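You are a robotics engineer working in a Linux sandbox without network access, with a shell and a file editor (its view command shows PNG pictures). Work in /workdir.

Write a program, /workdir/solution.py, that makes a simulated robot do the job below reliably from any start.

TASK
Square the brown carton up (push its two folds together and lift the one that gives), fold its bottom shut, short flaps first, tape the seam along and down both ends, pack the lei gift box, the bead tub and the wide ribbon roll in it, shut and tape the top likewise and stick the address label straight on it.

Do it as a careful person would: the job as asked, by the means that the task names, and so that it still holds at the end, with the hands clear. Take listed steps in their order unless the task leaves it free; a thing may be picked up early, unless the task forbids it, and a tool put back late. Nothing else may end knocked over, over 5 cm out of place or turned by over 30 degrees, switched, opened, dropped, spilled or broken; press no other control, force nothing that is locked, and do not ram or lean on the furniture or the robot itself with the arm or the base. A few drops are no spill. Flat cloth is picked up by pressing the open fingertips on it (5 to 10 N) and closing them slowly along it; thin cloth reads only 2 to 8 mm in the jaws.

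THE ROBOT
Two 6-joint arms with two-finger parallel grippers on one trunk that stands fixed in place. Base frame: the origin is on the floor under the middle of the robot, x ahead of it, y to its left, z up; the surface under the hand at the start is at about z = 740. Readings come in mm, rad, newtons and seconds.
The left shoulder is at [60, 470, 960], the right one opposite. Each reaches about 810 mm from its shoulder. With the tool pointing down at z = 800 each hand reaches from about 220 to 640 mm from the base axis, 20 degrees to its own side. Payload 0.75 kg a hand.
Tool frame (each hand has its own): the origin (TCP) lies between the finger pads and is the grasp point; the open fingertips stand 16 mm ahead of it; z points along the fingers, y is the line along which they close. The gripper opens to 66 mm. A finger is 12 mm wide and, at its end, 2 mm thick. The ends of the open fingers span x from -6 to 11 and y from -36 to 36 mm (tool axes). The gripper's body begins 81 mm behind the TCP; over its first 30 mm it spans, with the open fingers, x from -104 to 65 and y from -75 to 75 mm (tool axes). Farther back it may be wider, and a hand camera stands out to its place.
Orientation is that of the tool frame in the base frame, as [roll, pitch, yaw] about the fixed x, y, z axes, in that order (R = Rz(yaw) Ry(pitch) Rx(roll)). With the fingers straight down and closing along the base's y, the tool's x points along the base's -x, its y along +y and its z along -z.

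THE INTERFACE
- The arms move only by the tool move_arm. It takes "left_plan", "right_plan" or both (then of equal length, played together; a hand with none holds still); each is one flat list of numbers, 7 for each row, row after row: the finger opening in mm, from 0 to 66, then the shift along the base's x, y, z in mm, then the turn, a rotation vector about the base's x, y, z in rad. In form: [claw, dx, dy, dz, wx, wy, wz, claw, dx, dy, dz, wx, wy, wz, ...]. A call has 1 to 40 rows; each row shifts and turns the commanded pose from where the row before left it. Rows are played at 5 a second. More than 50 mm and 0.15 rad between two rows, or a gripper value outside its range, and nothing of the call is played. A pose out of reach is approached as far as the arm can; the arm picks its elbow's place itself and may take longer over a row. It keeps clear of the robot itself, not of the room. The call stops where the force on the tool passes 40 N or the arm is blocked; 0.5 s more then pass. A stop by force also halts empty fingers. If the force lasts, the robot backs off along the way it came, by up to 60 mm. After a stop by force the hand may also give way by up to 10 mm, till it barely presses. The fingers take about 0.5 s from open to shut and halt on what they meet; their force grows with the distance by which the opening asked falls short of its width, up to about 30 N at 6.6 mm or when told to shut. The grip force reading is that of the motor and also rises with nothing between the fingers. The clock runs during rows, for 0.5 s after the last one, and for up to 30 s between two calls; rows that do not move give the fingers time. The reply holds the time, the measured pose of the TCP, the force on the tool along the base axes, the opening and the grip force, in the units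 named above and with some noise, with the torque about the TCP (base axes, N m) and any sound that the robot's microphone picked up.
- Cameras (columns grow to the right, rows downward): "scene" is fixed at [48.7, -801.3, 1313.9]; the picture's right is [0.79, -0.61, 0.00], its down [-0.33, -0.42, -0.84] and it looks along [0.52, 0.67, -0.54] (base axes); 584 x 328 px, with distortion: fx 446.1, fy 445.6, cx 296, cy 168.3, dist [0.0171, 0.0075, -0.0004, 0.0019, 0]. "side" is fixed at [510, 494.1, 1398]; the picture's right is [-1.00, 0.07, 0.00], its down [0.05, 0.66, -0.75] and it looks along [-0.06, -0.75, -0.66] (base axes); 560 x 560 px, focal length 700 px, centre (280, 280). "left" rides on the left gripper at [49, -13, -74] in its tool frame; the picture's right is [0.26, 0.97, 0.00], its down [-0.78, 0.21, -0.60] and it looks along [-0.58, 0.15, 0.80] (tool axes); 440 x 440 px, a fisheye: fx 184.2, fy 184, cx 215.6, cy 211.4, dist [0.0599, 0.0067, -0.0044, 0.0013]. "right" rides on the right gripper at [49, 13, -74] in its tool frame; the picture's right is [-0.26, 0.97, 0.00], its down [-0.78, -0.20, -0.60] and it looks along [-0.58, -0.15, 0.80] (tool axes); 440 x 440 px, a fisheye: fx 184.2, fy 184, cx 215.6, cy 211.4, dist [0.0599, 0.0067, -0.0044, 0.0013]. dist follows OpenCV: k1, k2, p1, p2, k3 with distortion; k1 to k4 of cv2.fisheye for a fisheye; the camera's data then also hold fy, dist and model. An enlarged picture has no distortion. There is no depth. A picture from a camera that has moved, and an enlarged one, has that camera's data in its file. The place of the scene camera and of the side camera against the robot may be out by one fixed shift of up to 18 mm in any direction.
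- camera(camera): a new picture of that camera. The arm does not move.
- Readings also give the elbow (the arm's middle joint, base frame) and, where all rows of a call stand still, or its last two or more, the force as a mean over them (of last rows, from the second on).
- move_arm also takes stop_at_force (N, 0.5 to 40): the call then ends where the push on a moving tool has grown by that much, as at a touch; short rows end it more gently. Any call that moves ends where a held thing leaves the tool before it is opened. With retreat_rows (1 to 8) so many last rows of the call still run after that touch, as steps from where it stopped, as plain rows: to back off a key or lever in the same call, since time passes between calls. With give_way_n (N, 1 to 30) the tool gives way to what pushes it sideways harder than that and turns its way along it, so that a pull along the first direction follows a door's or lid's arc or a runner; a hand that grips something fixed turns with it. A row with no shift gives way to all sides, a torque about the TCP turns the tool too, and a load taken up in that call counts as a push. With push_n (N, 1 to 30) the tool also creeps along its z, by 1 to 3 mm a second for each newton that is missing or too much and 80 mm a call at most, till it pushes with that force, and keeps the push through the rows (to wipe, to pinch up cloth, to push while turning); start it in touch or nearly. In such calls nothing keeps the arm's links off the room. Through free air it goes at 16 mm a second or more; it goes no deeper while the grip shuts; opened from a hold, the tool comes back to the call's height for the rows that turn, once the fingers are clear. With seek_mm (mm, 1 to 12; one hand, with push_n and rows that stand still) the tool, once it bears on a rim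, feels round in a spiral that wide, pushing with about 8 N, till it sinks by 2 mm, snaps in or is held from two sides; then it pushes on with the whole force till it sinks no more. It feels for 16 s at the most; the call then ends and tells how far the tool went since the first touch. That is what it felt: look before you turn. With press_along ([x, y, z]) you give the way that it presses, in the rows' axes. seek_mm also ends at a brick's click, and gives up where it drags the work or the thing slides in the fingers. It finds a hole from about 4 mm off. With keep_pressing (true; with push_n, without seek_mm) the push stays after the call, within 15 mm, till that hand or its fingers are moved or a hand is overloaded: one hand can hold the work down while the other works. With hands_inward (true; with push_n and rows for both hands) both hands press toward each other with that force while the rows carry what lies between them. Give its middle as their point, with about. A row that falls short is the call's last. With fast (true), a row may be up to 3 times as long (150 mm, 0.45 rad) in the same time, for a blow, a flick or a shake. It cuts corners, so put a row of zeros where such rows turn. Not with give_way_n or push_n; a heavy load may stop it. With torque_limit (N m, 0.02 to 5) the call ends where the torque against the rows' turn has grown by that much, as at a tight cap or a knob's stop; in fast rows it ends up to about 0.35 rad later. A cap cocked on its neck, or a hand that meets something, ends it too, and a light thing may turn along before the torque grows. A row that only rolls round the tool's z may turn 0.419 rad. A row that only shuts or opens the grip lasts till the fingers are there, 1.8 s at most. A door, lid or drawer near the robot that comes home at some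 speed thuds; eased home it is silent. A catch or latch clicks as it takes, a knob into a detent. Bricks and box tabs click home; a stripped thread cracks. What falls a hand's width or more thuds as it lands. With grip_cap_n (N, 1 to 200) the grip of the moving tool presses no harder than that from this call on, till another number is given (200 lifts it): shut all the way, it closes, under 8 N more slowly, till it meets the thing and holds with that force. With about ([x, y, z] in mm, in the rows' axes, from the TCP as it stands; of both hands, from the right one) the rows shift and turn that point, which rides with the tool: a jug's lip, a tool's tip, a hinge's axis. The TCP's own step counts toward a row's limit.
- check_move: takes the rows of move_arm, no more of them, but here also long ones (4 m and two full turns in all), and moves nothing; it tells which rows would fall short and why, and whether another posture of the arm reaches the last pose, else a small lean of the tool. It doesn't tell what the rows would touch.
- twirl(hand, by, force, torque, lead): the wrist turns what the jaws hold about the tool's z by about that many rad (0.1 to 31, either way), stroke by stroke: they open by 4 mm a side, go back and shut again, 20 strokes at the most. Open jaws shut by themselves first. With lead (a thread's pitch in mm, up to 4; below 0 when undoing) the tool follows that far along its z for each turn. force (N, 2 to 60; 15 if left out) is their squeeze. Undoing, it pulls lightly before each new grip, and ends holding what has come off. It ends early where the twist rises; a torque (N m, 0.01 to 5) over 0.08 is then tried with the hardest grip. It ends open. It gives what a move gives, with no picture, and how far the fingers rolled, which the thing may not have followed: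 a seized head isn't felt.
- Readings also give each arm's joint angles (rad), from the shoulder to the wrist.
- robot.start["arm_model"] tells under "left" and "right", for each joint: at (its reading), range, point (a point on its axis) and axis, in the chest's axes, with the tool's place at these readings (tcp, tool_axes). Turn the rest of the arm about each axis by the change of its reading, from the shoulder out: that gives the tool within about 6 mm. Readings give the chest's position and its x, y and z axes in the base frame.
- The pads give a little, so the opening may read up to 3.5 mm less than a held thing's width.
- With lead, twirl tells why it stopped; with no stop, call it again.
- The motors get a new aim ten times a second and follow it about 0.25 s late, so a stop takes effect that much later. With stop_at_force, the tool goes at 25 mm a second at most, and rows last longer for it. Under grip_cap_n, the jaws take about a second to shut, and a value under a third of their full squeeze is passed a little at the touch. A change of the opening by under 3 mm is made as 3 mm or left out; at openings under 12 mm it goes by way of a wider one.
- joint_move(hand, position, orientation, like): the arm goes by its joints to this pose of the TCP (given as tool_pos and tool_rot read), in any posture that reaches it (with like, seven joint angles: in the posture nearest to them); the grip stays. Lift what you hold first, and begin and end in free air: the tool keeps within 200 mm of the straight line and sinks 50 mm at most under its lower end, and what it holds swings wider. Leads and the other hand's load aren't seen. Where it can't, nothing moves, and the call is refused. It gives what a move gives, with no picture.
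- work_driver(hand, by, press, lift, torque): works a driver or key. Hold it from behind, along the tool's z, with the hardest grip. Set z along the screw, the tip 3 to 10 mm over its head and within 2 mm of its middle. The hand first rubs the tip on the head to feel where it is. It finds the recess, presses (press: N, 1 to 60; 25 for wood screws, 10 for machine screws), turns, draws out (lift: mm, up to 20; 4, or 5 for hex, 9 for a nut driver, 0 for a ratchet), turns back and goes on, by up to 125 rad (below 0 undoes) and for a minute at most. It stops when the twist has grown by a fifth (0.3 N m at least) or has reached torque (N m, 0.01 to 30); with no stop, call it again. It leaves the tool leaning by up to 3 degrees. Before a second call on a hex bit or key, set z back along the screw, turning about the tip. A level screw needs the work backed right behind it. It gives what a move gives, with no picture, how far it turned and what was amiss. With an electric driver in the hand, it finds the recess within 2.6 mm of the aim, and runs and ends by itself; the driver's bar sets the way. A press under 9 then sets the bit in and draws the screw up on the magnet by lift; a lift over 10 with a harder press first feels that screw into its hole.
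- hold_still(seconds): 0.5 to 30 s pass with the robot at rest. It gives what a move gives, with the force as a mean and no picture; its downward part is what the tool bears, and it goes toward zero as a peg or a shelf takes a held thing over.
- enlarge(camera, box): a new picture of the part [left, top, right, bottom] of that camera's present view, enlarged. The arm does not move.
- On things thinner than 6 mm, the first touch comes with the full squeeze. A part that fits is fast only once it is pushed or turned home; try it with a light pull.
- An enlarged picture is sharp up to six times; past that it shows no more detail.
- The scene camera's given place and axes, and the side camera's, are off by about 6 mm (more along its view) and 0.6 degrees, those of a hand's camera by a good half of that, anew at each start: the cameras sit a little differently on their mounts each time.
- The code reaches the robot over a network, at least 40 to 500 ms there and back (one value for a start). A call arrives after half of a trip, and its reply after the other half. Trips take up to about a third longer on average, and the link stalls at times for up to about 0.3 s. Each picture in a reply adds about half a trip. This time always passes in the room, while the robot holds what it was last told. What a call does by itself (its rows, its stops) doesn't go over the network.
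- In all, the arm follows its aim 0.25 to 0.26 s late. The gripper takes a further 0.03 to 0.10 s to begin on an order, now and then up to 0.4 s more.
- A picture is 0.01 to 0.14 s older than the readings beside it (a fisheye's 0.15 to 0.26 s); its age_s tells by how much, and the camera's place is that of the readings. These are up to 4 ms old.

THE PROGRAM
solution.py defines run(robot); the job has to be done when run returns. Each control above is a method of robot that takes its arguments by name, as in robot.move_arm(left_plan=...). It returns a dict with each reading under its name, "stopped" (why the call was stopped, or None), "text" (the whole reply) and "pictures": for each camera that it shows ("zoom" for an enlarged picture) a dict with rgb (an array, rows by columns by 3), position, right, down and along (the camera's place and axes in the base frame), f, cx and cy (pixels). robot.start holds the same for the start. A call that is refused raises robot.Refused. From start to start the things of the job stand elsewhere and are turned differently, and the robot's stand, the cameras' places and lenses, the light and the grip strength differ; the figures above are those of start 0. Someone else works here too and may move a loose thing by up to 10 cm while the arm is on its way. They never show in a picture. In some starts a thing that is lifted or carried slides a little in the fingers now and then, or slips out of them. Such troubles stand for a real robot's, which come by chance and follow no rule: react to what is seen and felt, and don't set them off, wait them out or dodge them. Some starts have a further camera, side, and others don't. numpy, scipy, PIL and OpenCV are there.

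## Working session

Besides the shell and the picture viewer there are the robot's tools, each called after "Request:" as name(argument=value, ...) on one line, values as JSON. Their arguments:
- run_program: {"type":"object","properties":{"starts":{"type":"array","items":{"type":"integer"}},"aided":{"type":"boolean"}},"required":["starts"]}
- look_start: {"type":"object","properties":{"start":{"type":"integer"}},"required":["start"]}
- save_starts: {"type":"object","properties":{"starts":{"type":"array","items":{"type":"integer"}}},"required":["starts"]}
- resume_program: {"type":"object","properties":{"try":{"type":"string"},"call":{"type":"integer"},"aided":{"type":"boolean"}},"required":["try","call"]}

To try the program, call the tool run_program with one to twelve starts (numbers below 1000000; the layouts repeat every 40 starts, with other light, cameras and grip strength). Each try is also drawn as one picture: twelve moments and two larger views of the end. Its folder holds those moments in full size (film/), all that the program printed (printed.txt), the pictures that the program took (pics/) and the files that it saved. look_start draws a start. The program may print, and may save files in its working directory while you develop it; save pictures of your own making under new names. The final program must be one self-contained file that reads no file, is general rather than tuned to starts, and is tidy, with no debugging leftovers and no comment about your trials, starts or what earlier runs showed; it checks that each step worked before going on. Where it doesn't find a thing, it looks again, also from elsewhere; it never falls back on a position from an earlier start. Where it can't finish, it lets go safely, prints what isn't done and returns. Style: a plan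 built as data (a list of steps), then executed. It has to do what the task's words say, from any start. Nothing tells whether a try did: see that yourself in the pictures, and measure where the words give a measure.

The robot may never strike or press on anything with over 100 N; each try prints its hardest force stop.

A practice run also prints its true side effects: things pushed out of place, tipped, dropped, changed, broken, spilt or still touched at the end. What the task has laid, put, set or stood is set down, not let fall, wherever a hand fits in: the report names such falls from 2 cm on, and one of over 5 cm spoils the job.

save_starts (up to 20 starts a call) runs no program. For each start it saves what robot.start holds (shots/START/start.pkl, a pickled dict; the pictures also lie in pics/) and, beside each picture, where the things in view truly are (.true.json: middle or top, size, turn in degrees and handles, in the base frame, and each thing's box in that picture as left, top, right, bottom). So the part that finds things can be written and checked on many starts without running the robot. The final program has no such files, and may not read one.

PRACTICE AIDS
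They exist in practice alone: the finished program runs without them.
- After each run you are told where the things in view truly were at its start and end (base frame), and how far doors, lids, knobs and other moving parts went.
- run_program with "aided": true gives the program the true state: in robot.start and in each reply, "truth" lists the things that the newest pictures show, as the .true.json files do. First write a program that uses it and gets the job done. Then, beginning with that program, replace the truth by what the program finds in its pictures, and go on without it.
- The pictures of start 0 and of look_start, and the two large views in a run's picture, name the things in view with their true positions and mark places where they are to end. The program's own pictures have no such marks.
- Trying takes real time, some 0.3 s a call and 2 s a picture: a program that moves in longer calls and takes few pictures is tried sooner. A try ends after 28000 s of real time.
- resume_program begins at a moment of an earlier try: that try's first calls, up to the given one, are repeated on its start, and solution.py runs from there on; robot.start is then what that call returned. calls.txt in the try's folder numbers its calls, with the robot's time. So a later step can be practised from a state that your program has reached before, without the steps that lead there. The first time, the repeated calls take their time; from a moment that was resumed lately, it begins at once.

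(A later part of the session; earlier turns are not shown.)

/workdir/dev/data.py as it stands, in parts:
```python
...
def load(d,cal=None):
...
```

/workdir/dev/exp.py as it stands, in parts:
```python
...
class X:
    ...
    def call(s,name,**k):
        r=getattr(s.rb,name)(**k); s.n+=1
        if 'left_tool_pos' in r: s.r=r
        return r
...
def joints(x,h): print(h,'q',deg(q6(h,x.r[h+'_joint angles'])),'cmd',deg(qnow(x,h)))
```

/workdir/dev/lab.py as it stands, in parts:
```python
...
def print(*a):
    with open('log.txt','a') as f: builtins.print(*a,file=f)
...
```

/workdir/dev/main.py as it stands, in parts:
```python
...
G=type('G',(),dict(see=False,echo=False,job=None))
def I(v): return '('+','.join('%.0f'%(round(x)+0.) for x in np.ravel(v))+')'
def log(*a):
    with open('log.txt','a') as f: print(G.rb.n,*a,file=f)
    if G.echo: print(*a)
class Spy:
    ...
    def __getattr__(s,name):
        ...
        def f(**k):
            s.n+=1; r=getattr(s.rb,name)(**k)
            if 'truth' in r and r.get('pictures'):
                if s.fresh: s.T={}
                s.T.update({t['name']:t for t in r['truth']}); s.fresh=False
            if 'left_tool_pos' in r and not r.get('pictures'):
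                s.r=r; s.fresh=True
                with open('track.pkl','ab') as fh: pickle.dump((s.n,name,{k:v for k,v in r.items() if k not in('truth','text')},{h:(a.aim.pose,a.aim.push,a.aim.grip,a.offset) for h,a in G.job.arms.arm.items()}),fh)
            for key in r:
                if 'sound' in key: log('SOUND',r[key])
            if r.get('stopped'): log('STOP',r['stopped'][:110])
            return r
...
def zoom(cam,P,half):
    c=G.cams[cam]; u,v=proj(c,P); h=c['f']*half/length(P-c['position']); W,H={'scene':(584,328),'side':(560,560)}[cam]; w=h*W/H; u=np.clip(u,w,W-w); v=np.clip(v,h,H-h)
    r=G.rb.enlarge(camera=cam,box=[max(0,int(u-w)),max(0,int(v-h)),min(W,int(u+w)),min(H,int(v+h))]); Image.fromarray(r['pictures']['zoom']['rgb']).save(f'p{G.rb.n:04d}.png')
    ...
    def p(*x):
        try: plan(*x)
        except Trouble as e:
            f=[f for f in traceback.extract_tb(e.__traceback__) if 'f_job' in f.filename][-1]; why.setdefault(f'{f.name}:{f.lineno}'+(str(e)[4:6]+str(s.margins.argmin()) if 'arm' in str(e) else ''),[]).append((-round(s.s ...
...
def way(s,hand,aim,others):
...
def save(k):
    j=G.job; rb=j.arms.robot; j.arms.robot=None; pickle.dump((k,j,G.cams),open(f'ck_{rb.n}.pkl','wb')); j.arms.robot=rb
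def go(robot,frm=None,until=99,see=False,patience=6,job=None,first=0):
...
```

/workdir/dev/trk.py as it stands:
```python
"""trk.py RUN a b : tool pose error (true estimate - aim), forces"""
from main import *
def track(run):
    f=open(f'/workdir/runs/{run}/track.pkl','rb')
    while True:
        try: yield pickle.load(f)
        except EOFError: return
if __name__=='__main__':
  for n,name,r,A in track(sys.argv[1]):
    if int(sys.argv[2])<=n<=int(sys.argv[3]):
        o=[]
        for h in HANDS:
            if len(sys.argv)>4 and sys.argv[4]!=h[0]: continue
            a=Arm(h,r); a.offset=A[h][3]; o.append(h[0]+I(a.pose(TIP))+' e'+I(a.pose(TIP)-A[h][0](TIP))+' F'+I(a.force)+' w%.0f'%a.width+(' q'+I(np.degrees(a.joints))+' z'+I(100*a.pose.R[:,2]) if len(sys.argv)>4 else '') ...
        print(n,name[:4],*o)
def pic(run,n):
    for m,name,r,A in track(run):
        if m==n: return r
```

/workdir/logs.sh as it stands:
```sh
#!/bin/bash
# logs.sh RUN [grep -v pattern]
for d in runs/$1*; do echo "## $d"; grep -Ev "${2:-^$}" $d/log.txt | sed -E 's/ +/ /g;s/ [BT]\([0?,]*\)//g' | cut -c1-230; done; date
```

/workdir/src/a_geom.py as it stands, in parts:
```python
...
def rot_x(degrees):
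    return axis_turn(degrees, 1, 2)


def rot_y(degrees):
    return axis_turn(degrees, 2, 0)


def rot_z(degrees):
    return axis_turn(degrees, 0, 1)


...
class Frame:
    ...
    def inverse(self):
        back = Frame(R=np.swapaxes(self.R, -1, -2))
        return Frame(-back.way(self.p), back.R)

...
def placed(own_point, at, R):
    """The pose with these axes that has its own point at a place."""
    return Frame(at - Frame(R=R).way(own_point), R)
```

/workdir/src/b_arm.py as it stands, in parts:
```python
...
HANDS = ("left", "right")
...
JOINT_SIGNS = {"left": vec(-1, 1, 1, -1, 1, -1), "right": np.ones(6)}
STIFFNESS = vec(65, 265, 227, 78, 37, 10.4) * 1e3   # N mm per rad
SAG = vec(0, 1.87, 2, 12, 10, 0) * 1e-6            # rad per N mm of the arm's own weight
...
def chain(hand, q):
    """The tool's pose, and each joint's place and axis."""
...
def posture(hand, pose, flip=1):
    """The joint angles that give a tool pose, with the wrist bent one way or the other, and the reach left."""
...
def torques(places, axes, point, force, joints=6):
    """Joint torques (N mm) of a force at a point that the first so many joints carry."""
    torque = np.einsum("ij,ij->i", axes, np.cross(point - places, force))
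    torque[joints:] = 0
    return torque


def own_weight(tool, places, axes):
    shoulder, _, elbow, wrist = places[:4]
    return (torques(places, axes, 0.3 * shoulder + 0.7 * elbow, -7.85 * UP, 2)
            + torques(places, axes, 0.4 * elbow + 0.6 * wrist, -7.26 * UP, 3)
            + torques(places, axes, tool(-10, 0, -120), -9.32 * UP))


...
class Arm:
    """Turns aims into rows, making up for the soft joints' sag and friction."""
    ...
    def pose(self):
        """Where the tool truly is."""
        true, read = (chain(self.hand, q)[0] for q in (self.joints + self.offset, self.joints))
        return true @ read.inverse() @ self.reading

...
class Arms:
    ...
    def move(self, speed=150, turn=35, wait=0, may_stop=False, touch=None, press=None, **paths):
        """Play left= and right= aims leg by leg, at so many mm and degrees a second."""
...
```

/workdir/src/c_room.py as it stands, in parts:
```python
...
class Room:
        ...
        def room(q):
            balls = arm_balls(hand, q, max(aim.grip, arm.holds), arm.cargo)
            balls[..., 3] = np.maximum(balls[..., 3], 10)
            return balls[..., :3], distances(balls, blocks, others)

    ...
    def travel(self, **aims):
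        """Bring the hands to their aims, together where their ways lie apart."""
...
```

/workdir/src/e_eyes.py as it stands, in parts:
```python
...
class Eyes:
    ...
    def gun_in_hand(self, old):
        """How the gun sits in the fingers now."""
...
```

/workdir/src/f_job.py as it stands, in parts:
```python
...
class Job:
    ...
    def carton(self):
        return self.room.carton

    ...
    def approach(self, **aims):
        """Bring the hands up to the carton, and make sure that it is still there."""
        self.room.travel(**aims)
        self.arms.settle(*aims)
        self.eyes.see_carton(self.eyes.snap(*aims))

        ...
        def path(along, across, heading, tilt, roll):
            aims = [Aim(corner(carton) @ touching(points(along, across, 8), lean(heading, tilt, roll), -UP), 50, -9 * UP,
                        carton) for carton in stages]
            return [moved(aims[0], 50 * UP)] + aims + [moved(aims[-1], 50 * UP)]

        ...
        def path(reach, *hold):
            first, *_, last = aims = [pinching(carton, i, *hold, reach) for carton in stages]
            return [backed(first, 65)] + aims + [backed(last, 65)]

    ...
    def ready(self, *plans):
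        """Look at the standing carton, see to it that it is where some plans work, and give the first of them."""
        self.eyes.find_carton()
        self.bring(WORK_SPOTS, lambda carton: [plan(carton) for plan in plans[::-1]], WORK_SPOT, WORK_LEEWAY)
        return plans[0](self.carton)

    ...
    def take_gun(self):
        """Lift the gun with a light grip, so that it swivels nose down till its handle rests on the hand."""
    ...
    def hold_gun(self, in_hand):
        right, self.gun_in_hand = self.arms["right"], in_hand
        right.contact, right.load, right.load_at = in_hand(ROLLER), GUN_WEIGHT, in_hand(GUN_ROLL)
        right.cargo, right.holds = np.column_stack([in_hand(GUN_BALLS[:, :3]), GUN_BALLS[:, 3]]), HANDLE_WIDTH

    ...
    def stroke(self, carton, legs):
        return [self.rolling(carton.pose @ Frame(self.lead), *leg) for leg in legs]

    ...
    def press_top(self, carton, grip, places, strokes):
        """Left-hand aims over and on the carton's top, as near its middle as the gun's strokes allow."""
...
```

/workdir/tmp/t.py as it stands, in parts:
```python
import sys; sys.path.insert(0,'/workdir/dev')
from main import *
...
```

View /workdir/tmp/m.png

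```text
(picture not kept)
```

```bash
cd /workdir
cat >> dev/main.py <<'E'
def ctx(robot,frm):
    G.see,G.patience,G.troubles=True,0,0
    G.k,job,G.cams=pickle.load(open(f'/workdir/runs/{frm[0]}/ck_{frm[1]}.pkl','rb')); G.rb=job.arms.robot=Spy(robot,frm[1]); G.job=job
    return job
def guarded(f):
    def g(robot):
        try: f(robot)
        except Exception: log('CRASH',[f"{f.name}:{f.lineno}" for f in traceback.extract_tb(sys.exc_info()[2])],repr(sys.exc_info()[1]))
    return g
E
cat > dev/pics.py <<'E'
"""pics.py RUN COLS SCALE call... : upper parts of hand pictures -> tmp/m.png"""
import sys,glob,os
from PIL import Image,ImageDraw
def files(run):
    d=f'/workdir/runs/{run}/'
    cs=[int(c[0]) for c in (l.split() for l in open(d+'calls.txt')) if len(c)>3 and c[3] in('camera','enlarge')]
    ps=sorted(glob.glob(d+'pics/*.png'),key=lambda p:int(os.path.basename(p).split('_')[0]))
    return dict(zip(cs[::-1],ps[::-1]))
if __name__=='__main__':
    M=files(sys.argv[1]); c=int(sys.argv[2]); s=float(sys.argv[3]); ns=list(map(int,sys.argv[4:])); w,h=int(440*s),int(260*s)
    W=Image.new('RGB',(w*c,h*-(-len(ns)//c)))
    for i,n in enumerate(ns):
        W.paste(Image.open(M[n]).crop((0,0,440,260)).resize((w,h),Image.LANCZOS),(i%c*w,i//c*h)); ImageDraw.Draw(W).text((i%c*w,i//c*h),str(n),fill='yellow')
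    W.save('/workdir/tmp/m.png')
E
cat > solution.py <<'E'
import sys; sys.path.insert(0,'/workdir/dev')
from main import *
@guarded
def run(robot):
    j=ctx(robot,('111_start25',284)); R=j.arms['right']
    j.ready(j.taping_plan); j.take_gun(); save(6)
    j.room.travel(right=j.stroke(j.carton, [(WALL_RUN + 25, TOP - 34, -58)])[0])
    over,on=j.press_top(j.carton,*TAPE_RUN[0]); j.approach(left=over)
    j.arms.move(left=[replace(on,push=on.push/3),on],speed=50); j.room.carton=on.carton; j.on=on; save(6)
    box=j.carton.pose
    def to(x,z,slant,F=(0,0,0),y=0,steer=0,wall=False):
        S=rot_x(steer) if wall else rot_z(steer)
        Q=box.R@S@rot_y(-slant)@np.array([[0,1,0],[0,0,-1],[-1,0,0]])
        a=Aim(placed(ROLLER,box(x,y,z),Q)@j.gun_in_hand.inverse(),0,box.way(F))
        j.arms.move(right=a,left=replace(on,push=on.push-a.push*(.6,.6,0)),speed=45,turn=28,wait=1)
        old=box.inverse()(R.pose(R.contact))
        b_arm.HOOK[0]=lambda *a:0; j.hold_gun(j.eyes.gun_in_hand(j.gun_in_hand)); b_arm.HOOK[0]=hook
        g=box.inverse()@R.pose@j.gun_in_hand
        log(I([x,y,z]),slant,I(F),steer,'->',I(g(ROLLER)),'arm',I(old),'axis',I(np.degrees(-g.R[[0,2],2])),'F',I(box.inverse().way(R.force)),I(R.contact))
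    W=WALL_RUN; z=TOP-46
    to(W+14,z,-58); to(W,z,-58); to(W-4,z,-58); to(W,z,-58,(-3,0,0)); to(W,z,-58,(-7,0,0))
    to(W,z+18,-58,(-7,0,0)); to(W,z+38,-58,(-7,0,0)); to(W+2,TOP-4,-58); to(W+1,TOP_RUN+10,-50); to(END-14,TOP_RUN+8,-30)
    T=TOP_RUN
    to(END-14,T-2,-20); to(END-14,T,-20,(0,0,-8)); to(END-14,T,-20,(0,-2,-8)); to(END-14,T,-20,(0,-4,-8)); to(END-14,T,-20,(0,-1,-8))
    to(75,T,-10,(-2,-1,-8),steer=-10); to(50,T,-5,(-2,-1,-8),steer=-10); to(25,T,0,(-2,-1,-8),steer=10)
    zoom('scene',box(60,0,20),100)
E
```

```text
(no output)
```

Request:
resume_program(try="111_start25", call=284, aided=true)

```text
start 25: the program ran to its end; ended at 768 s after 79 calls; force stops 0; side effects: order carton back top is still touched; order carton front top is still touched; order gun is still touched; picture: runs/113_start25/film.png
truly, at the start (base frame, mm): brown carton middle [460.0, -145.0, 742.0], turned -130.0 degrees; lei gift box middle [410.0, 142.0, 763.0], turned -77.0 degrees; brown carton inside top [425.0, -117.0, 818.0], turned -130.0 degrees; bead tub middle [329.0, 169.0, 767.0], turned -79.0 degrees; wide ribbon roll middle [344.0, 89.0, 764.0], turned -89.0 degrees; address label middle [546.0, 100.0, 815.0], turned -88.0 degrees; brown carton front bottom flap middle [391.0, -88.0, 742.0], turned to 0.0 degrees (shut 90.0, open 0.0); brown carton back bottom flap middle [296.0, -204.0, 751.0], turned to 0.0 degrees (shut 90.0, open 0.0); brown carton back wall middle [364.0, -261.0, 751.0], turned to 178.0 degrees (shut 90.0, open 0.0); brown carton left bottom flap middle [417.0, -64.0, 748.0], turned to 0.0 degrees (shut 90.0, open 0.0); order tray middle [371.0, 135.0, 746.0], turned -79.0 degrees; brown carton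 left wall middle [482.0, -118.0, 748.0], turned to 2.0 degrees (shut 90.0, open 0.0); brown carton right bottom flap middle [276.0, -234.0, 744.0], turned to -0.0 degrees (shut 90.0, open 0.0); brown carton right wall middle [342.0, -288.0, 744.0], turned to 2.0 degrees (shut 90.0, open 0.0); brown carton front top flap middle [528.0, -202.0, 742.0], turned to 0.0 degrees (shut 90.0, open 0.0); brown carton back top flap middle [433.0, -317.0, 751.0], turned to 0.0 degrees (shut 90.0, open 0.0)
truly, at the end (base frame, mm): brown carton middle [437.0, -134.0, 866.0], turned -55.0 degrees; lei gift box middle [410.0, 142.0, 763.0], turned -77.0 degrees; brown carton inside top [375.0, -178.0, 822.0], turned -55.0 degrees; bead tub middle [329.0, 169.0, 767.0], turned -79.0 degrees; wide ribbon roll middle [344.0, 89.0, 764.0], turned -89.0 degrees; address label middle [547.0, 102.0, 815.0], turned -88.0 degrees; brown carton left top flap middle [335.0, -120.0, 911.0], turned to 93.3 degrees (shut 90.0, open 0.0); brown carton front top flap middle [406.0, -156.0, 917.0], turned to 90.4 degrees (shut 90.0, open 0.0); brown carton back top flap middle [347.0, -206.0, 917.0], turned to 90.4 degrees (shut 90.0, open 0.0); red tape gun middle [418.0, -239.0, 1071.0], turned -168.0 degrees; brown carton left wall middle [312.0, -89.0, 866.0], turned to 87.4 degrees (shut 90.0, open 0.0); brown carton back wall middle [316.0, -228.0, 866.0], turned to 92.6 degrees (shut 90.0, open 0.0); brown carton right top flap middle [418.0, -242.0, 912.0], turned to 91.7 degrees (shut 90.0, open 0.0); brown carton left bottom flap middle [312.0, -90.0, 781.0], turned to 0.9 degrees (shut 90.0, open 0.0); brown carton front bottom flap middle [436.0, -135.0, 778.0], turned to 2.9 degrees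 (shut 90.0, open 0.0); brown carton back bottom flap middle [315.0, -228.0, 778.0], turned to -1.9 degrees (shut 90.0, open 0.0)
truly, parts that move: brown carton front bottom flap turns from 90 (shut) to 0 (open) degrees: 0 at the start, -8.6 to 3.3 on the way, 2.9 at the end; brown carton back bottom flap turns from 90 (shut) to 0 (open) degrees: 0 at the start, -7.7 to 2.6 on the way, -1.9 at the end; brown carton back wall turns from 90 (shut) to 0 (open) degrees: 178 at the start, 46.7 to 178 on the way, 92.6 at the end; brown carton left bottom flap turns from 90 (shut) to 0 (open) degrees: 0 at the start, 0 to 6.8 on the way, 0.9 at the end; brown carton left wall turns from 90 (shut) to 0 (open) degrees: 2 at the start, 2 to 133.3 on the way, 87.4 at the end; brown carton right bottom flap turns from 90 (shut) to 0 (open) degrees: -0 at the start, -1.2 to 14.2 on the way, -1.1 at the end; brown carton right wall turns from 90 (shut) to 0 (open) degrees: 2 at the start, 2 to 133.3 on the way, 87.4 at the end; brown carton front top flap turns from 90 (shut) to 0 (open) degrees: 0 at the start, 0 to 90.5 on the way, 90.4 at the end
```

```bash
cd /workdir && ./logs.sh 113; ls runs/113*/ | grep -E "ck|^p0"; cp runs/113*/p0*.png tmp/m.png
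```

```text
## runs/113_start25
288 find (376,-184,-54) a93 (54,98,55,95) q0.97 err(-1,3,0,1) a(87) B(0,?,1,1) T(52,92,53,93)
288 spot bring (376,-184,-54,0) s2.0 1s
288 tight carry_plan right (40,0,30,-9) 1 (57,89,-1,29)
292 gun (441,-682) (1) q0.97 err(8,1,0,1,0)
301 held (123,32,145) q0.95 err(7,-1,3)(9,-2,6)
307 appr (378,-186,-54) a97 (56,98,54,95) q0.97 err(-2,6,0,1) a(87) B(?,?,1,1) T(52,92,53,93)
311 (139,0,6) -58 (0,0,0) 0 -> (136,-3,2) arm (138,-6,3) axis (0,-1) F (5,3,-6) (122,32,148)
314 (125,0,6) -58 (0,0,0) 0 -> (127,-7,4) arm (127,-5,3) axis (-1,-1) F (5,3,-5) (123,33,146)
317 (121,0,6) -58 (0,0,0) 0 -> (125,-6,1) arm (128,-6,2) axis (-1,0) F (6,2,-6) (125,33,148)
320 (125,0,6) -58 (-3,0,0) 0 -> (124,-13,5) arm (124,-9,6) axis (-3,1) F (5,0,-6) (128,33,146)
323 (125,0,6) -58 (-7,0,0) 0 -> (126,-11,4) arm (122,-12,8) axis (-1,-1) F (14,3,-5) (126,26,146)
326 (125,0,24) -58 (-7,0,0) 0 -> (123,-17,10) arm (122,-16,22) axis (-5,2) F (8,0,-7) (131,16,149)
329 (125,0,44) -58 (-7,0,0) 0 -> (124,-15,37) arm (122,-14,37) axis (-4,0) F (11,2,-7) (131,13,148)
332 (127,0,48) -58 (0,0,0) 0 -> (124,-4,51) arm (126,-6,46) axis (0,0) F (2,1,-6) (131,18,149)
335 (126,0,74) -50 (0,0,0) 0 -> (127,-2,76) arm (126,-3,72) axis (2,-2) F (3,2,-5) (128,21,147)
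338 (99,0,72) -30 (0,0,0) 0 -> (97,0,71) arm (101,-3,69) axis (2,-1) F (4,4,-3) (126,25,149)
341 (99,0,62) -20 (0,0,0) 0 -> (95,1,65) arm (100,1,64) axis (0,0) F (3,4,-1) (127,30,150)
344 (99,0,64) -20 (0,0,-8) 0 -> (97,-1,67) arm (101,-2,62) axis (2,-1) F (2,3,4) (124,36,148)
347 (99,0,64) -20 (0,-2,-8) 0 -> (94,-7,67) arm (97,-7,65) axis (0,-1) F (3,4,6) (123,40,147)
350 (99,0,64) -20 (0,-4,-8) 0 -> (90,-13,66) arm (95,-13,64) axis (0,-3) F (1,1,6) (123,46,147)
353 (99,0,64) -20 (0,-1,-8) 0 -> (94,-7,65) arm (96,-5,64) axis (0,-2) F (2,2,5) (124,48,145)
356 (75,0,64) -10 (-2,-1,-8) -10 -> (68,-4,65) arm (68,-7,65) axis (10,-1) F (2,3,6) (122,48,147)
359 (50,0,64) -5 (-2,-1,-8) -10 -> (43,-10,65) arm (43,-9,66) axis (10,-2) F (0,-2,0) (123,48,147)
362 (25,0,64) 0 (-2,-1,-8) 10 -> (16,-4,65) arm (19,-5,65) axis (-10,0) F (1,-1,7) (122,51,147)
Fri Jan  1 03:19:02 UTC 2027
ck_301.pkl
ck_308.pkl
p0363.png
track.pkl
```

View /workdir/tmp/m.png

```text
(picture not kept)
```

```bash
cd /workdir; grep -h "roll" runs/098*/log.txt runs/107*/log.txt | cut -c1-120 | head -40; python3 - <<'E'
import sys; sys.path.insert(0,'/workdir/dev')
from trk import *
for n,name,r,A in track('113_start25'):
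    if n>=309 and name=='move_arm':
        P,push,g,off=A['right']; a=Arm('right',r); a.offset=off; q=posture('right',P)[0]
        tool,pl,ax=chain('right',q); eff=torques(pl,ax,tool(125,30,147),push)
        print(n,I(np.degrees(q)),'err',I((a.joints+off-q)*1e3),'ff',I(eff/STIFFNESS*1e3),'dy/dq',I(torques(pl,ax,tool(125,30,147),rot_z(-54)[:,1])) if n in(309,342) else '')
E
```

```text
309 (-17,40,74,63,89,-46) err (1,7,-5,-16,11,7) ff (0,0,0,0,0,0) dy/dq (93,-55,-171,243,-254,25)
312 (-16,39,77,63,88,-47) err (-2,3,-6,-17,6,0) ff (0,0,0,0,0,0) dy/dq 
315 (-15,38,79,64,87,-47) err (-13,4,-7,-15,7,-11) ff (0,0,0,0,0,0) dy/dq 
318 (-16,38,78,64,87,-48) err (-4,0,-3,-16,22,-10) ff (20,1,3,1,15,14) dy/dq 
321 (-16,37,79,64,86,-46) err (-3,0,-1,-10,36,-20) ff (46,2,7,3,37,32) dy/dq 
324 (-16,37,77,65,89,-44) err (-4,0,7,-21,35,-32) ff (46,1,7,3,34,30) dy/dq 
327 (-17,36,76,66,90,-38) err (3,8,-5,-23,33,-42) ff (46,1,6,2,33,25) dy/dq 
330 (-17,35,76,67,91,-38) err (2,6,-10,-17,13,1) ff (0,0,0,0,0,0) dy/dq 
333 (-15,27,75,61,88,-34) err (2,-1,2,-14,1,12) ff (0,0,0,0,0,0) dy/dq 
336 (-5,10,86,49,75,-35) err (2,1,0,-18,-1,13) ff (0,0,0,0,0,0) dy/dq 
339 (1,3,89,40,69,-34) err (0,-1,-3,-7,-2,21) ff (0,0,0,0,0,0) dy/dq 
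342 (2,2,89,38,68,-33) err (4,-1,3,-13,-3,4) ff (0,12,11,-20,1,-48) dy/dq (55,-22,-268,181,-297,27)
345 (3,2,90,37,67,-35) err (0,-6,3,-14,14,23) ff (-2,12,14,-23,18,-50) dy/dq 
348 (3,2,89,35,67,-34) err (-1,-10,6,-18,31,20) ff (-4,12,16,-27,35,-53) dy/dq 
351 (3,1,91,35,65,-35) err (7,-2,-2,-20,12,28) ff (-1,12,13,-20,13,-43) dy/dq 
354 (19,-10,99,11,53,-8) err (11,-1,-9,-12,32,30) ff (12,13,17,-1,39,-5) dy/dq 
357 (30,-11,99,-3,54,5) err (14,-7,-4,-8,36,27) ff (12,13,17,6,37,4) dy/dq 
360 (33,-9,96,5,55,-16) err (10,0,-6,-9,22,31) ff (13,13,16,6,36,18) dy/dq 
```

```bash
cd /workdir && sed -i 's/(a.aim.pose,a.aim.push,a.aim.grip,a.offset)/(a.aim.pose,a.aim.push,a.aim.grip,a.offset,a.command,a.contact)/' dev/main.py && python3 - <<'E'
import sys; sys.path.insert(0,'/workdir/dev')
from trk import *
for run in ('111_start25','111_start27','111_start33','110_start20'):
  for h in HANDS:
    X=[];Y=[]
    for n,name,r,A in track(run):
        if n>97 and name=='move_arm' and not r['stopped']:
            P,push,g,off=A[h][:4]; a=Arm(h,r); q=posture(h,P,np.sign(a.joints[4]))[0]
            gun=h=='right' and 18<a.width<26 and P.p[2]>850
            tool,pl,ax=chain(h,q); eff=torques(pl,ax,tool(125,30,147) if gun else tool(0,0,12),push)+gun*torques(pl,ax,tool(GUN_HELD(GUN_ROLL)),3*UP)
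            w=own_weight(tool,pl,ax); d=q+eff/STIFFNESS-off-SAG*w-a.joints
            tool,pl,ax=chain(h,a.joints); tau=-(torques(pl,ax,tool.p,np.array(r[h+'_force']))+ax@np.array(r[h+'_torque'])*1e3)
            if abs(d).max()<.3: X.append(d); Y.append(tau)
            if run=='111_start25' and gun and 305<n<318: print(n,I(d*1e3),I(tau))
    X,Y=np.array(X),np.array(Y); print(run,h,len(X),[('%.0f'%(np.polyfit(X[:,i],Y[:,i],1)[0]/1e3),'%.2f'%np.corrcoef(X[:,i],Y[:,i])[0,1]) for i in range(6)])
E
```

```text
111_start25 left 415 [('65', '0.83'), ('205', '0.83'), ('18', '0.11'), ('2', '0.13'), ('24', '0.45'), ('0', '0.08')]
307 (6,-25,0,26,0,9) (-853,-1251,-1215,958,-312,179)
308 (5,-30,-2,21,5,8) (1165,-2770,-188,737,1612,132)
311 (50,-25,-6,21,24,48) (4983,-1841,2323,481,3603,592)
314 (46,-23,-4,32,19,77) (3558,-2908,360,1770,2450,841)
317 (7,-24,-7,21,7,12) (852,-2612,-783,868,932,178)
111_start25 right 413 [('39', '0.65'), ('112', '0.61'), ('59', '0.35'), ('24', '0.59'), ('15', '0.22'), ('7', '0.79')]
111_start27 left 93 [('53', '0.72'), ('294', '0.78'), ('193', '0.78'), ('40', '0.57'), ('55', '0.36'), ('4', '0.56')]
111_start27 right 93 [('59', '0.82'), ('207', '0.60'), ('43', '0.27'), ('16', '0.42'), ('50', '0.60'), ('-0', '-0.06')]
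111_start33 left 56 [('68', '0.81'), ('358', '0.93'), ('267', '0.82'), ('48', '0.85'), ('72', '0.46'), ('5', '0.59')]
111_start33 right 56 [('64', '0.93'), ('242', '0.76'), ('194', '0.66'), ('28', '0.47'), ('85', '0.64'), ('4', '0.49')]
110_start20 left 64 [('61', '0.82'), ('292', '0.86'), ('183', '0.60'), ('32', '0.64'), ('-7', '-0.08'), ('4', '0.49')]
110_start20 right 64 [('71', '0.93'), ('149', '0.55'), ('79', '0.38'), ('23', '0.46'), ('41', '0.42'), ('1', '0.21')]
```

```bash
cd /workdir && sed -i 's/STIFFNESS = vec(65, 265, 227, 78, 37, 10.4)/STIFFNESS = vec(65, 265, 227, 78, 90, 10.4)/' src/b_arm.py && cat > solution.py <<'E'
import sys; sys.path.insert(0,'/workdir/dev'); import main
def run(robot): main.go(robot, frm=('111_start25',284), see=True, until=7, patience=0)
E
cat > dev/ident.py <<'E'
from trk import *
for h in HANDS:
    X=[];Y=[];W=[]
    for run in sys.argv[1:]:
      for n,name,r,A in track(run):
        if name=='move_arm' and not r['stopped']:
            a=Arm(h,r); q=posture(h,A[h][4],np.sign(a.joints[4]))[0]; q2=posture(h,a.reading,np.sign(a.joints[4]))[0]; d=q-q2
            tool,pl,ax=chain(h,a.joints); tau=-(torques(pl,ax,tool.p,np.array(r[h+'_force']))+ax@np.array(r[h+'_torque'])*1e3)
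            if abs(d).max()<.3 and abs(q[4])>.4: X.append(d); Y.append(tau); W.append(own_weight(tool,pl,ax))
    X,Y,W=map(np.array,(X,Y,W)); print(h,len(X))
    for i in range(6):
        A=np.c_[X[:,i],W[:,i],np.ones(len(X))]; c=np.linalg.lstsq(A,Y[:,i],rcond=None)[0]
        print('  K %.1f sag %.2f const %.0f res %.0f sdY %.0f'%(c[0]/1e3,c[1]/c[0]*1e6,c[2],np.std(Y[:,i]-A@c),Y[:,i].std()))
E
```

```text
(no output)
```

Request:
resume_program(try="111_start25", call=284, aided=true)

```text
start 25: the program ran to its end; ended at 837 s after 111 calls; force stops 0; side effects: none; picture: runs/114_start25/film.png
truly, at the start (base frame, mm): brown carton middle [460.0, -145.0, 742.0], turned -130.0 degrees; lei gift box middle [410.0, 142.0, 763.0], turned -77.0 degrees; brown carton inside top [425.0, -117.0, 818.0], turned -130.0 degrees; bead tub middle [329.0, 169.0, 767.0], turned -79.0 degrees; wide ribbon roll middle [344.0, 89.0, 764.0], turned -89.0 degrees; address label middle [546.0, 100.0, 815.0], turned -88.0 degrees; brown carton front bottom flap middle [391.0, -88.0, 742.0], turned to 0.0 degrees (shut 90.0, open 0.0); brown carton back bottom flap middle [296.0, -204.0, 751.0], turned to 0.0 degrees (shut 90.0, open 0.0); brown carton back wall middle [364.0, -261.0, 751.0], turned to 178.0 degrees (shut 90.0, open 0.0); brown carton left bottom flap middle [417.0, -64.0, 748.0], turned to 0.0 degrees (shut 90.0, open 0.0); order tray middle [371.0, 135.0, 746.0], turned -79.0 degrees; brown carton left wall middle [482.0, -118.0, 748.0], turned to 2.0 degrees (shut 90.0, open 0.0); brown carton right bottom flap middle [276.0, -234.0, 744.0], turned to -0.0 degrees (shut 90.0, open 0.0); brown carton right wall middle [342.0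, -288.0, 744.0], turned to 2.0 degrees (shut 90.0, open 0.0); brown carton front top flap middle [528.0, -202.0, 742.0], turned to 0.0 degrees (shut 90.0, open 0.0); brown carton back top flap middle [433.0, -317.0, 751.0], turned to 0.0 degrees (shut 90.0, open 0.0)
truly, at the end (base frame, mm): brown carton middle [435.0, -134.0, 866.0], turned -54.0 degrees; lei gift box middle [410.0, 142.0, 763.0], turned -77.0 degrees; bead tub middle [329.0, 169.0, 767.0], turned -79.0 degrees; wide ribbon roll middle [344.0, 89.0, 764.0], turned -89.0 degrees; address label middle [547.0, 102.0, 815.0], turned -88.0 degrees; red tape gun middle [433.0, -684.0, 769.0], turned 0.0 degrees; folded teal t-shirt middle [490.0, -925.0, 771.0], turned -89.0 degrees; folded teal t-shirt middle [500.0, -921.0, 750.0], turned -91.0 degrees; order tray middle [371.0, 135.0, 746.0], turned -79.0 degrees; label feeder middle [573.0, 104.0, 777.0], turned -88.0 degrees; brown carton right wall middle [440.0, -272.0, 866.0], turned to 87.4 degrees (shut 90.0, open 0.0); brown carton right bottom flap middle [441.0, -272.0, 782.0], turned to -1.0 degrees (shut 90.0, open 0.0); brown carton left wall middle [309.0, -90.0, 866.0], turned to 87.4 degrees (shut 90.0, open 0.0)
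truly, parts that move: brown carton front bottom flap turns from 90 (shut) to 0 (open) degrees: 0 at the start, -0.3 to 1.5 on the way, 1.1 at the end; brown carton back bottom flap turns from 90 (shut) to 0 (open) degrees: 0 at the start, -0.6 to 1.3 on the way, -0.3 at the end; brown carton back wall turns from 90 (shut) to 0 (open) degrees: 178 at the start, 92.6 to 178 on the way, 92.6 at the end; brown carton left bottom flap turns from 90 (shut) to 0 (open) degrees: 0 at the start, 0 to 1 on the way, 0.9 at the end; brown carton left wall turns from 90 (shut) to 0 (open) degrees: 2 at the start, 2 to 87.4 on the way, 87.4 at the end; brown carton right bottom flap turns from 90 (shut) to 0 (open) degrees: -0 at the start, -1.1 to -0 on the way, -1 at the end; brown carton right wall turns from 90 (shut) to 0 (open) degrees: 2 at the start, 2 to 87.4 on the way, 87.4 at the end; brown carton front top flap turns from 90 (shut) to 0 (open) degrees: 0 at the start, 0 to 90.4 on the way, 90.4 at the end
```

```bash
cd /workdir && cat > tlog.sh <<'E'
#!/bin/bash
./logs.sh $1 "tight|spot" | sed 's/q0\./q/' | awk '/held/{h=$3; next} {print $0, h; h=""}' | cut -c1-130
E
chmod +x tlog.sh; ./tlog.sh 114; python3 dev/ident.py 114_start25
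```

```text
## runs/114_start25 
284 == 6 tape the bottom t660 03:42 
288 find (376,-185,-54) a94 (54,98,55,95) q97 err(-1,3,0,1) a(87) B(0,-1,1,1) T(52,92,53,93) 
292 gun (441,-682) (1) q97 err(8,1,0,1,0) 
307 appr (378,-186,-54) a98 (56,99,52,97) q97 err(-2,6,0,1) a(87) B(0,?,1,1) T(52,92,53,93) (124,34,143)
311 roll (139.2, 12.5, -58, (0, 0)) (0,1,4) (124,34,145)
314 roll (125.2, 12.5, -58, (-7, -1)) (0,8,9) (127,29,146)
317 roll (125.2, 44.5, -58, (-7, 0)) (3,16,8) (136,22,143)
320 roll (126.2, 72.5, -50, (0, 1)) (-3,-3,-12) (133,23,144)
323 roll (126.2, 72.5, -50, (0, 1)) (0,0,-6) (131,24,144)
326 roll (91.2, 72.5, -30, (-1, 0)) (5,-6,-1) (127,26,148)
329 roll (91.2, 72.5, -30, (-1, 0)) (3,6,1) (128,26,147)
332 roll (91.2, 72.5, -30, (-1, 0)) (0,4,1) (129,26,147)
335 roll (91.2, 64.5, -20, (-1, -8)) (-1,0,-3) (124,34,145)
338 roll (60, 64.5, -5, (-3, -9)) (10,2,-3) (123,36,144)
341 roll (30, 64.5, 0, (-3, -9)) (1,0,0) (124,35,145)
342 see err(-3,4,3,1) a(87) B(1,?,0,1) T(90,92,90,93) 
348 appr (377,-179,-56) a94 (90,90,90,90) q95 err(1,5,3,-1) a(87) B(1,?,0,1) T(90,92,90,93) 
352 roll (-30, 64.5, 5, (-4, -9)) (8,2,-1) (123,35,145)
355 roll (-70, 64.5, 10, (-4, -9)) (3,0,0) (124,35,146)
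358 roll (-103.2, 64.5, 12, (-4, -8)) (3,1,-1) (123,35,145)
361 roll (-133.2, 67.5, 64, (-2, 1)) (-11,4,-3) (126,33,146)
364 roll (-133.2, 67.5, 64, (-2, 1)) (-3,-2,0) (125,33,147)
367 roll (-133.2, 38.5, 70, (0, -1)) (-7,-3,4) (125,34,147)
370 roll (-133.2, 38.5, 70, (0, -1)) (-2,1,2) (124,35,145)
371 see err(-4,3,4,1) a(87) B(2,?,-1,1) T(90,92,90,93) 
377 appr (376,-175,-54) a94 (90,90,90,90) q97 err(-1,8,4,0) a(87) B(1,?,-1,1) T(90,92,90,93) 
381 roll (-125.2, 38.5, 70, (6, 0)) (4,2,2) (122,44,143)
384 roll (-125.2, 4.5, 66, (6, -3)) (-2,1,0) (122,43,144)
387 roll (-200.2, 32.5, 32, (0, 0)) (-3,-1,1) (123,44,144)
388 see err(-4,3,4,0) a(87) B(1,?,0,1) T(90,92,90,93) 
395 END t837 03:47 
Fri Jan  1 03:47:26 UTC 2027 
left 53
  K 37.9 sag 0.00 const 4 res 384 sdY 443
  K 218.8 sag 1.53 const 3599 res 1666 sdY 6776
  K 250.5 sag 8.22 const -7826 res 1947 sdY 4427
  K 61.1 sag 31.60 const 208 res 248 sdY 897
  K 111.7 sag 5.79 const 536 res 571 sdY 1385
  K 1.7 sag 93.76 const -12 res 27 sdY 29
right 53
  K 96.2 sag 0.00 const 57 res 668 sdY 1342
  K 50.8 sag -8.20 const 3541 res 1045 sdY 1788
  K 92.0 sag 7.64 const -2456 res 1174 sdY 1549
  K 50.2 sag 2.50 const -4 res 262 sdY 748
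  K 43.9 sag 24.98 const 182 res 932 sdY 989
  K 9.2 sag 57.28 const 7 res 56 sdY 203
```

```bash
cd /workdir; cat > dev/jerr.py <<'E'
from trk import *
for n,name,r,A in track(sys.argv[1]):
    if int(sys.argv[2])<=n<=int(sys.argv[3]) and name=='move_arm':
        h=sys.argv[4]; P,push,g,off,C,ct=A[h]; a=Arm(h,r); f=np.sign(a.joints[4]); q=posture(h,P,f)[0]
        tool,pl,ax=chain(h,q); eff=torques(pl,ax,tool(ct),push)
        print(n,'err',I((a.joints+off-q)*1e3),'ff',I(eff/STIFFNESS*1e3),'defl',I((posture(h,C,f)[0]-a.joints)*1e3),'w',I(SAG*own_weight(tool,pl,ax)*1e3))
E
python3 dev/jerr.py 114_start25 309 385 right | awk 'NR<6 || NR>15 || NR==9'
```

```text
309 err (-1,9,-7,-8,6,2) ff (0,0,0,0,0,0) defl (1,-48,1,22,-2,9) w (0,17,7,-8,-3,0)
312 err (-1,9,-4,-13,13,-10) ff (44,3,8,-4,16,17) defl (45,-34,5,19,15,45) w (0,16,7,-8,-3,0)
315 err (8,4,0,-16,13,-33) ff (44,1,7,1,18,29) defl (34,-41,-10,31,16,81) w (0,16,8,-8,-2,0)
318 err (-5,7,-9,-6,4,11) ff (0,-1,-1,3,2,11) defl (5,-44,-10,15,-2,17) w (0,15,8,-8,-1,0)
321 err (-3,1,-8,-9,6,12) ff (0,-1,-1,3,2,11) defl (2,-11,-10,17,5,8) w (0,15,8,-8,-1,0)
333 err (0,8,-5,-17,8,-2) ff (6,12,14,-20,8,-42) defl (5,-26,8,-3,-8,-32) w (0,11,9,-5,3,0)
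349 err (13,-5,5,0,4,25) ff (20,15,19,9,18,13) defl (7,-6,3,-2,2,-11) w (0,9,9,0,5,0)
350 err (19,-1,3,9,9,45) ff (28,15,17,22,13,35) defl (9,8,-7,-1,1,-10) w (0,9,9,2,5,0)
353 err (22,1,-2,1,3,42) ff (29,15,16,28,7,44) defl (7,5,-4,9,3,2) w (0,10,9,4,4,0)
356 err (19,6,-9,10,9,37) ff (29,13,12,29,3,48) defl (11,-1,1,0,-6,9) w (0,11,9,4,4,0)
359 err (13,2,-8,-3,7,7) ff (14,-2,-2,0,-2,3) defl (1,-14,-10,-24,-1,-22) w (0,18,8,8,0,0)
362 err (11,5,-9,-5,9,4) ff (14,-2,-2,0,-2,3) defl (3,-17,-9,-22,-3,-19) w (0,18,8,9,0,0)
365 err (-4,7,-9,0,6,16) ff (0,1,0,4,0,10) defl (4,-16,-8,-23,2,-18) w (0,19,8,9,-1,0)
368 err (-3,11,-15,-1,12,13) ff (0,1,0,4,0,10) defl (3,-21,-1,-23,-3,-21) w (0,19,8,9,-1,0)
372 err (-3,13,-19,-1,14,13) ff (0,1,0,4,0,10) defl (3,-23,3,-23,-5,-21) w (0,19,8,9,-1,0)
373 err (-3,13,-19,-3,14,11) ff (0,1,0,4,0,10) defl (3,-23,3,-21,-5,-19) w (0,19,8,9,-1,0)
374 err (-3,15,-20,-3,14,11) ff (0,1,0,4,0,10) defl (3,-25,4,-21,-5,-19) w (0,19,8,9,-1,0)
375 err (-3,15,-20,-3,14,11) ff (0,1,0,4,0,10) defl (3,-25,4,-21,-5,-19) w (0,19,8,9,-1,0)
378 err (-3,15,-22,-3,14,11) ff (0,1,0,4,0,10) defl (3,-25,6,-21,-5,-19) w (0,19,8,9,-1,0)
379 err (6,12,-16,-9,19,-8) ff (-37,1,4,-3,14,-39) defl (-45,-54,14,-21,3,-49) w (0,19,8,9,-1,0)
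382 err (4,18,-20,6,13,6) ff (-36,6,7,7,11,-13) defl (-42,-54,20,-17,0,-30) w (0,19,8,8,-2,0)
385 err (-2,25,-18,-5,11,-1) ff (0,0,0,0,0,0) defl (0,-64,7,-11,-15,-6) w (0,17,8,7,1,0)
```

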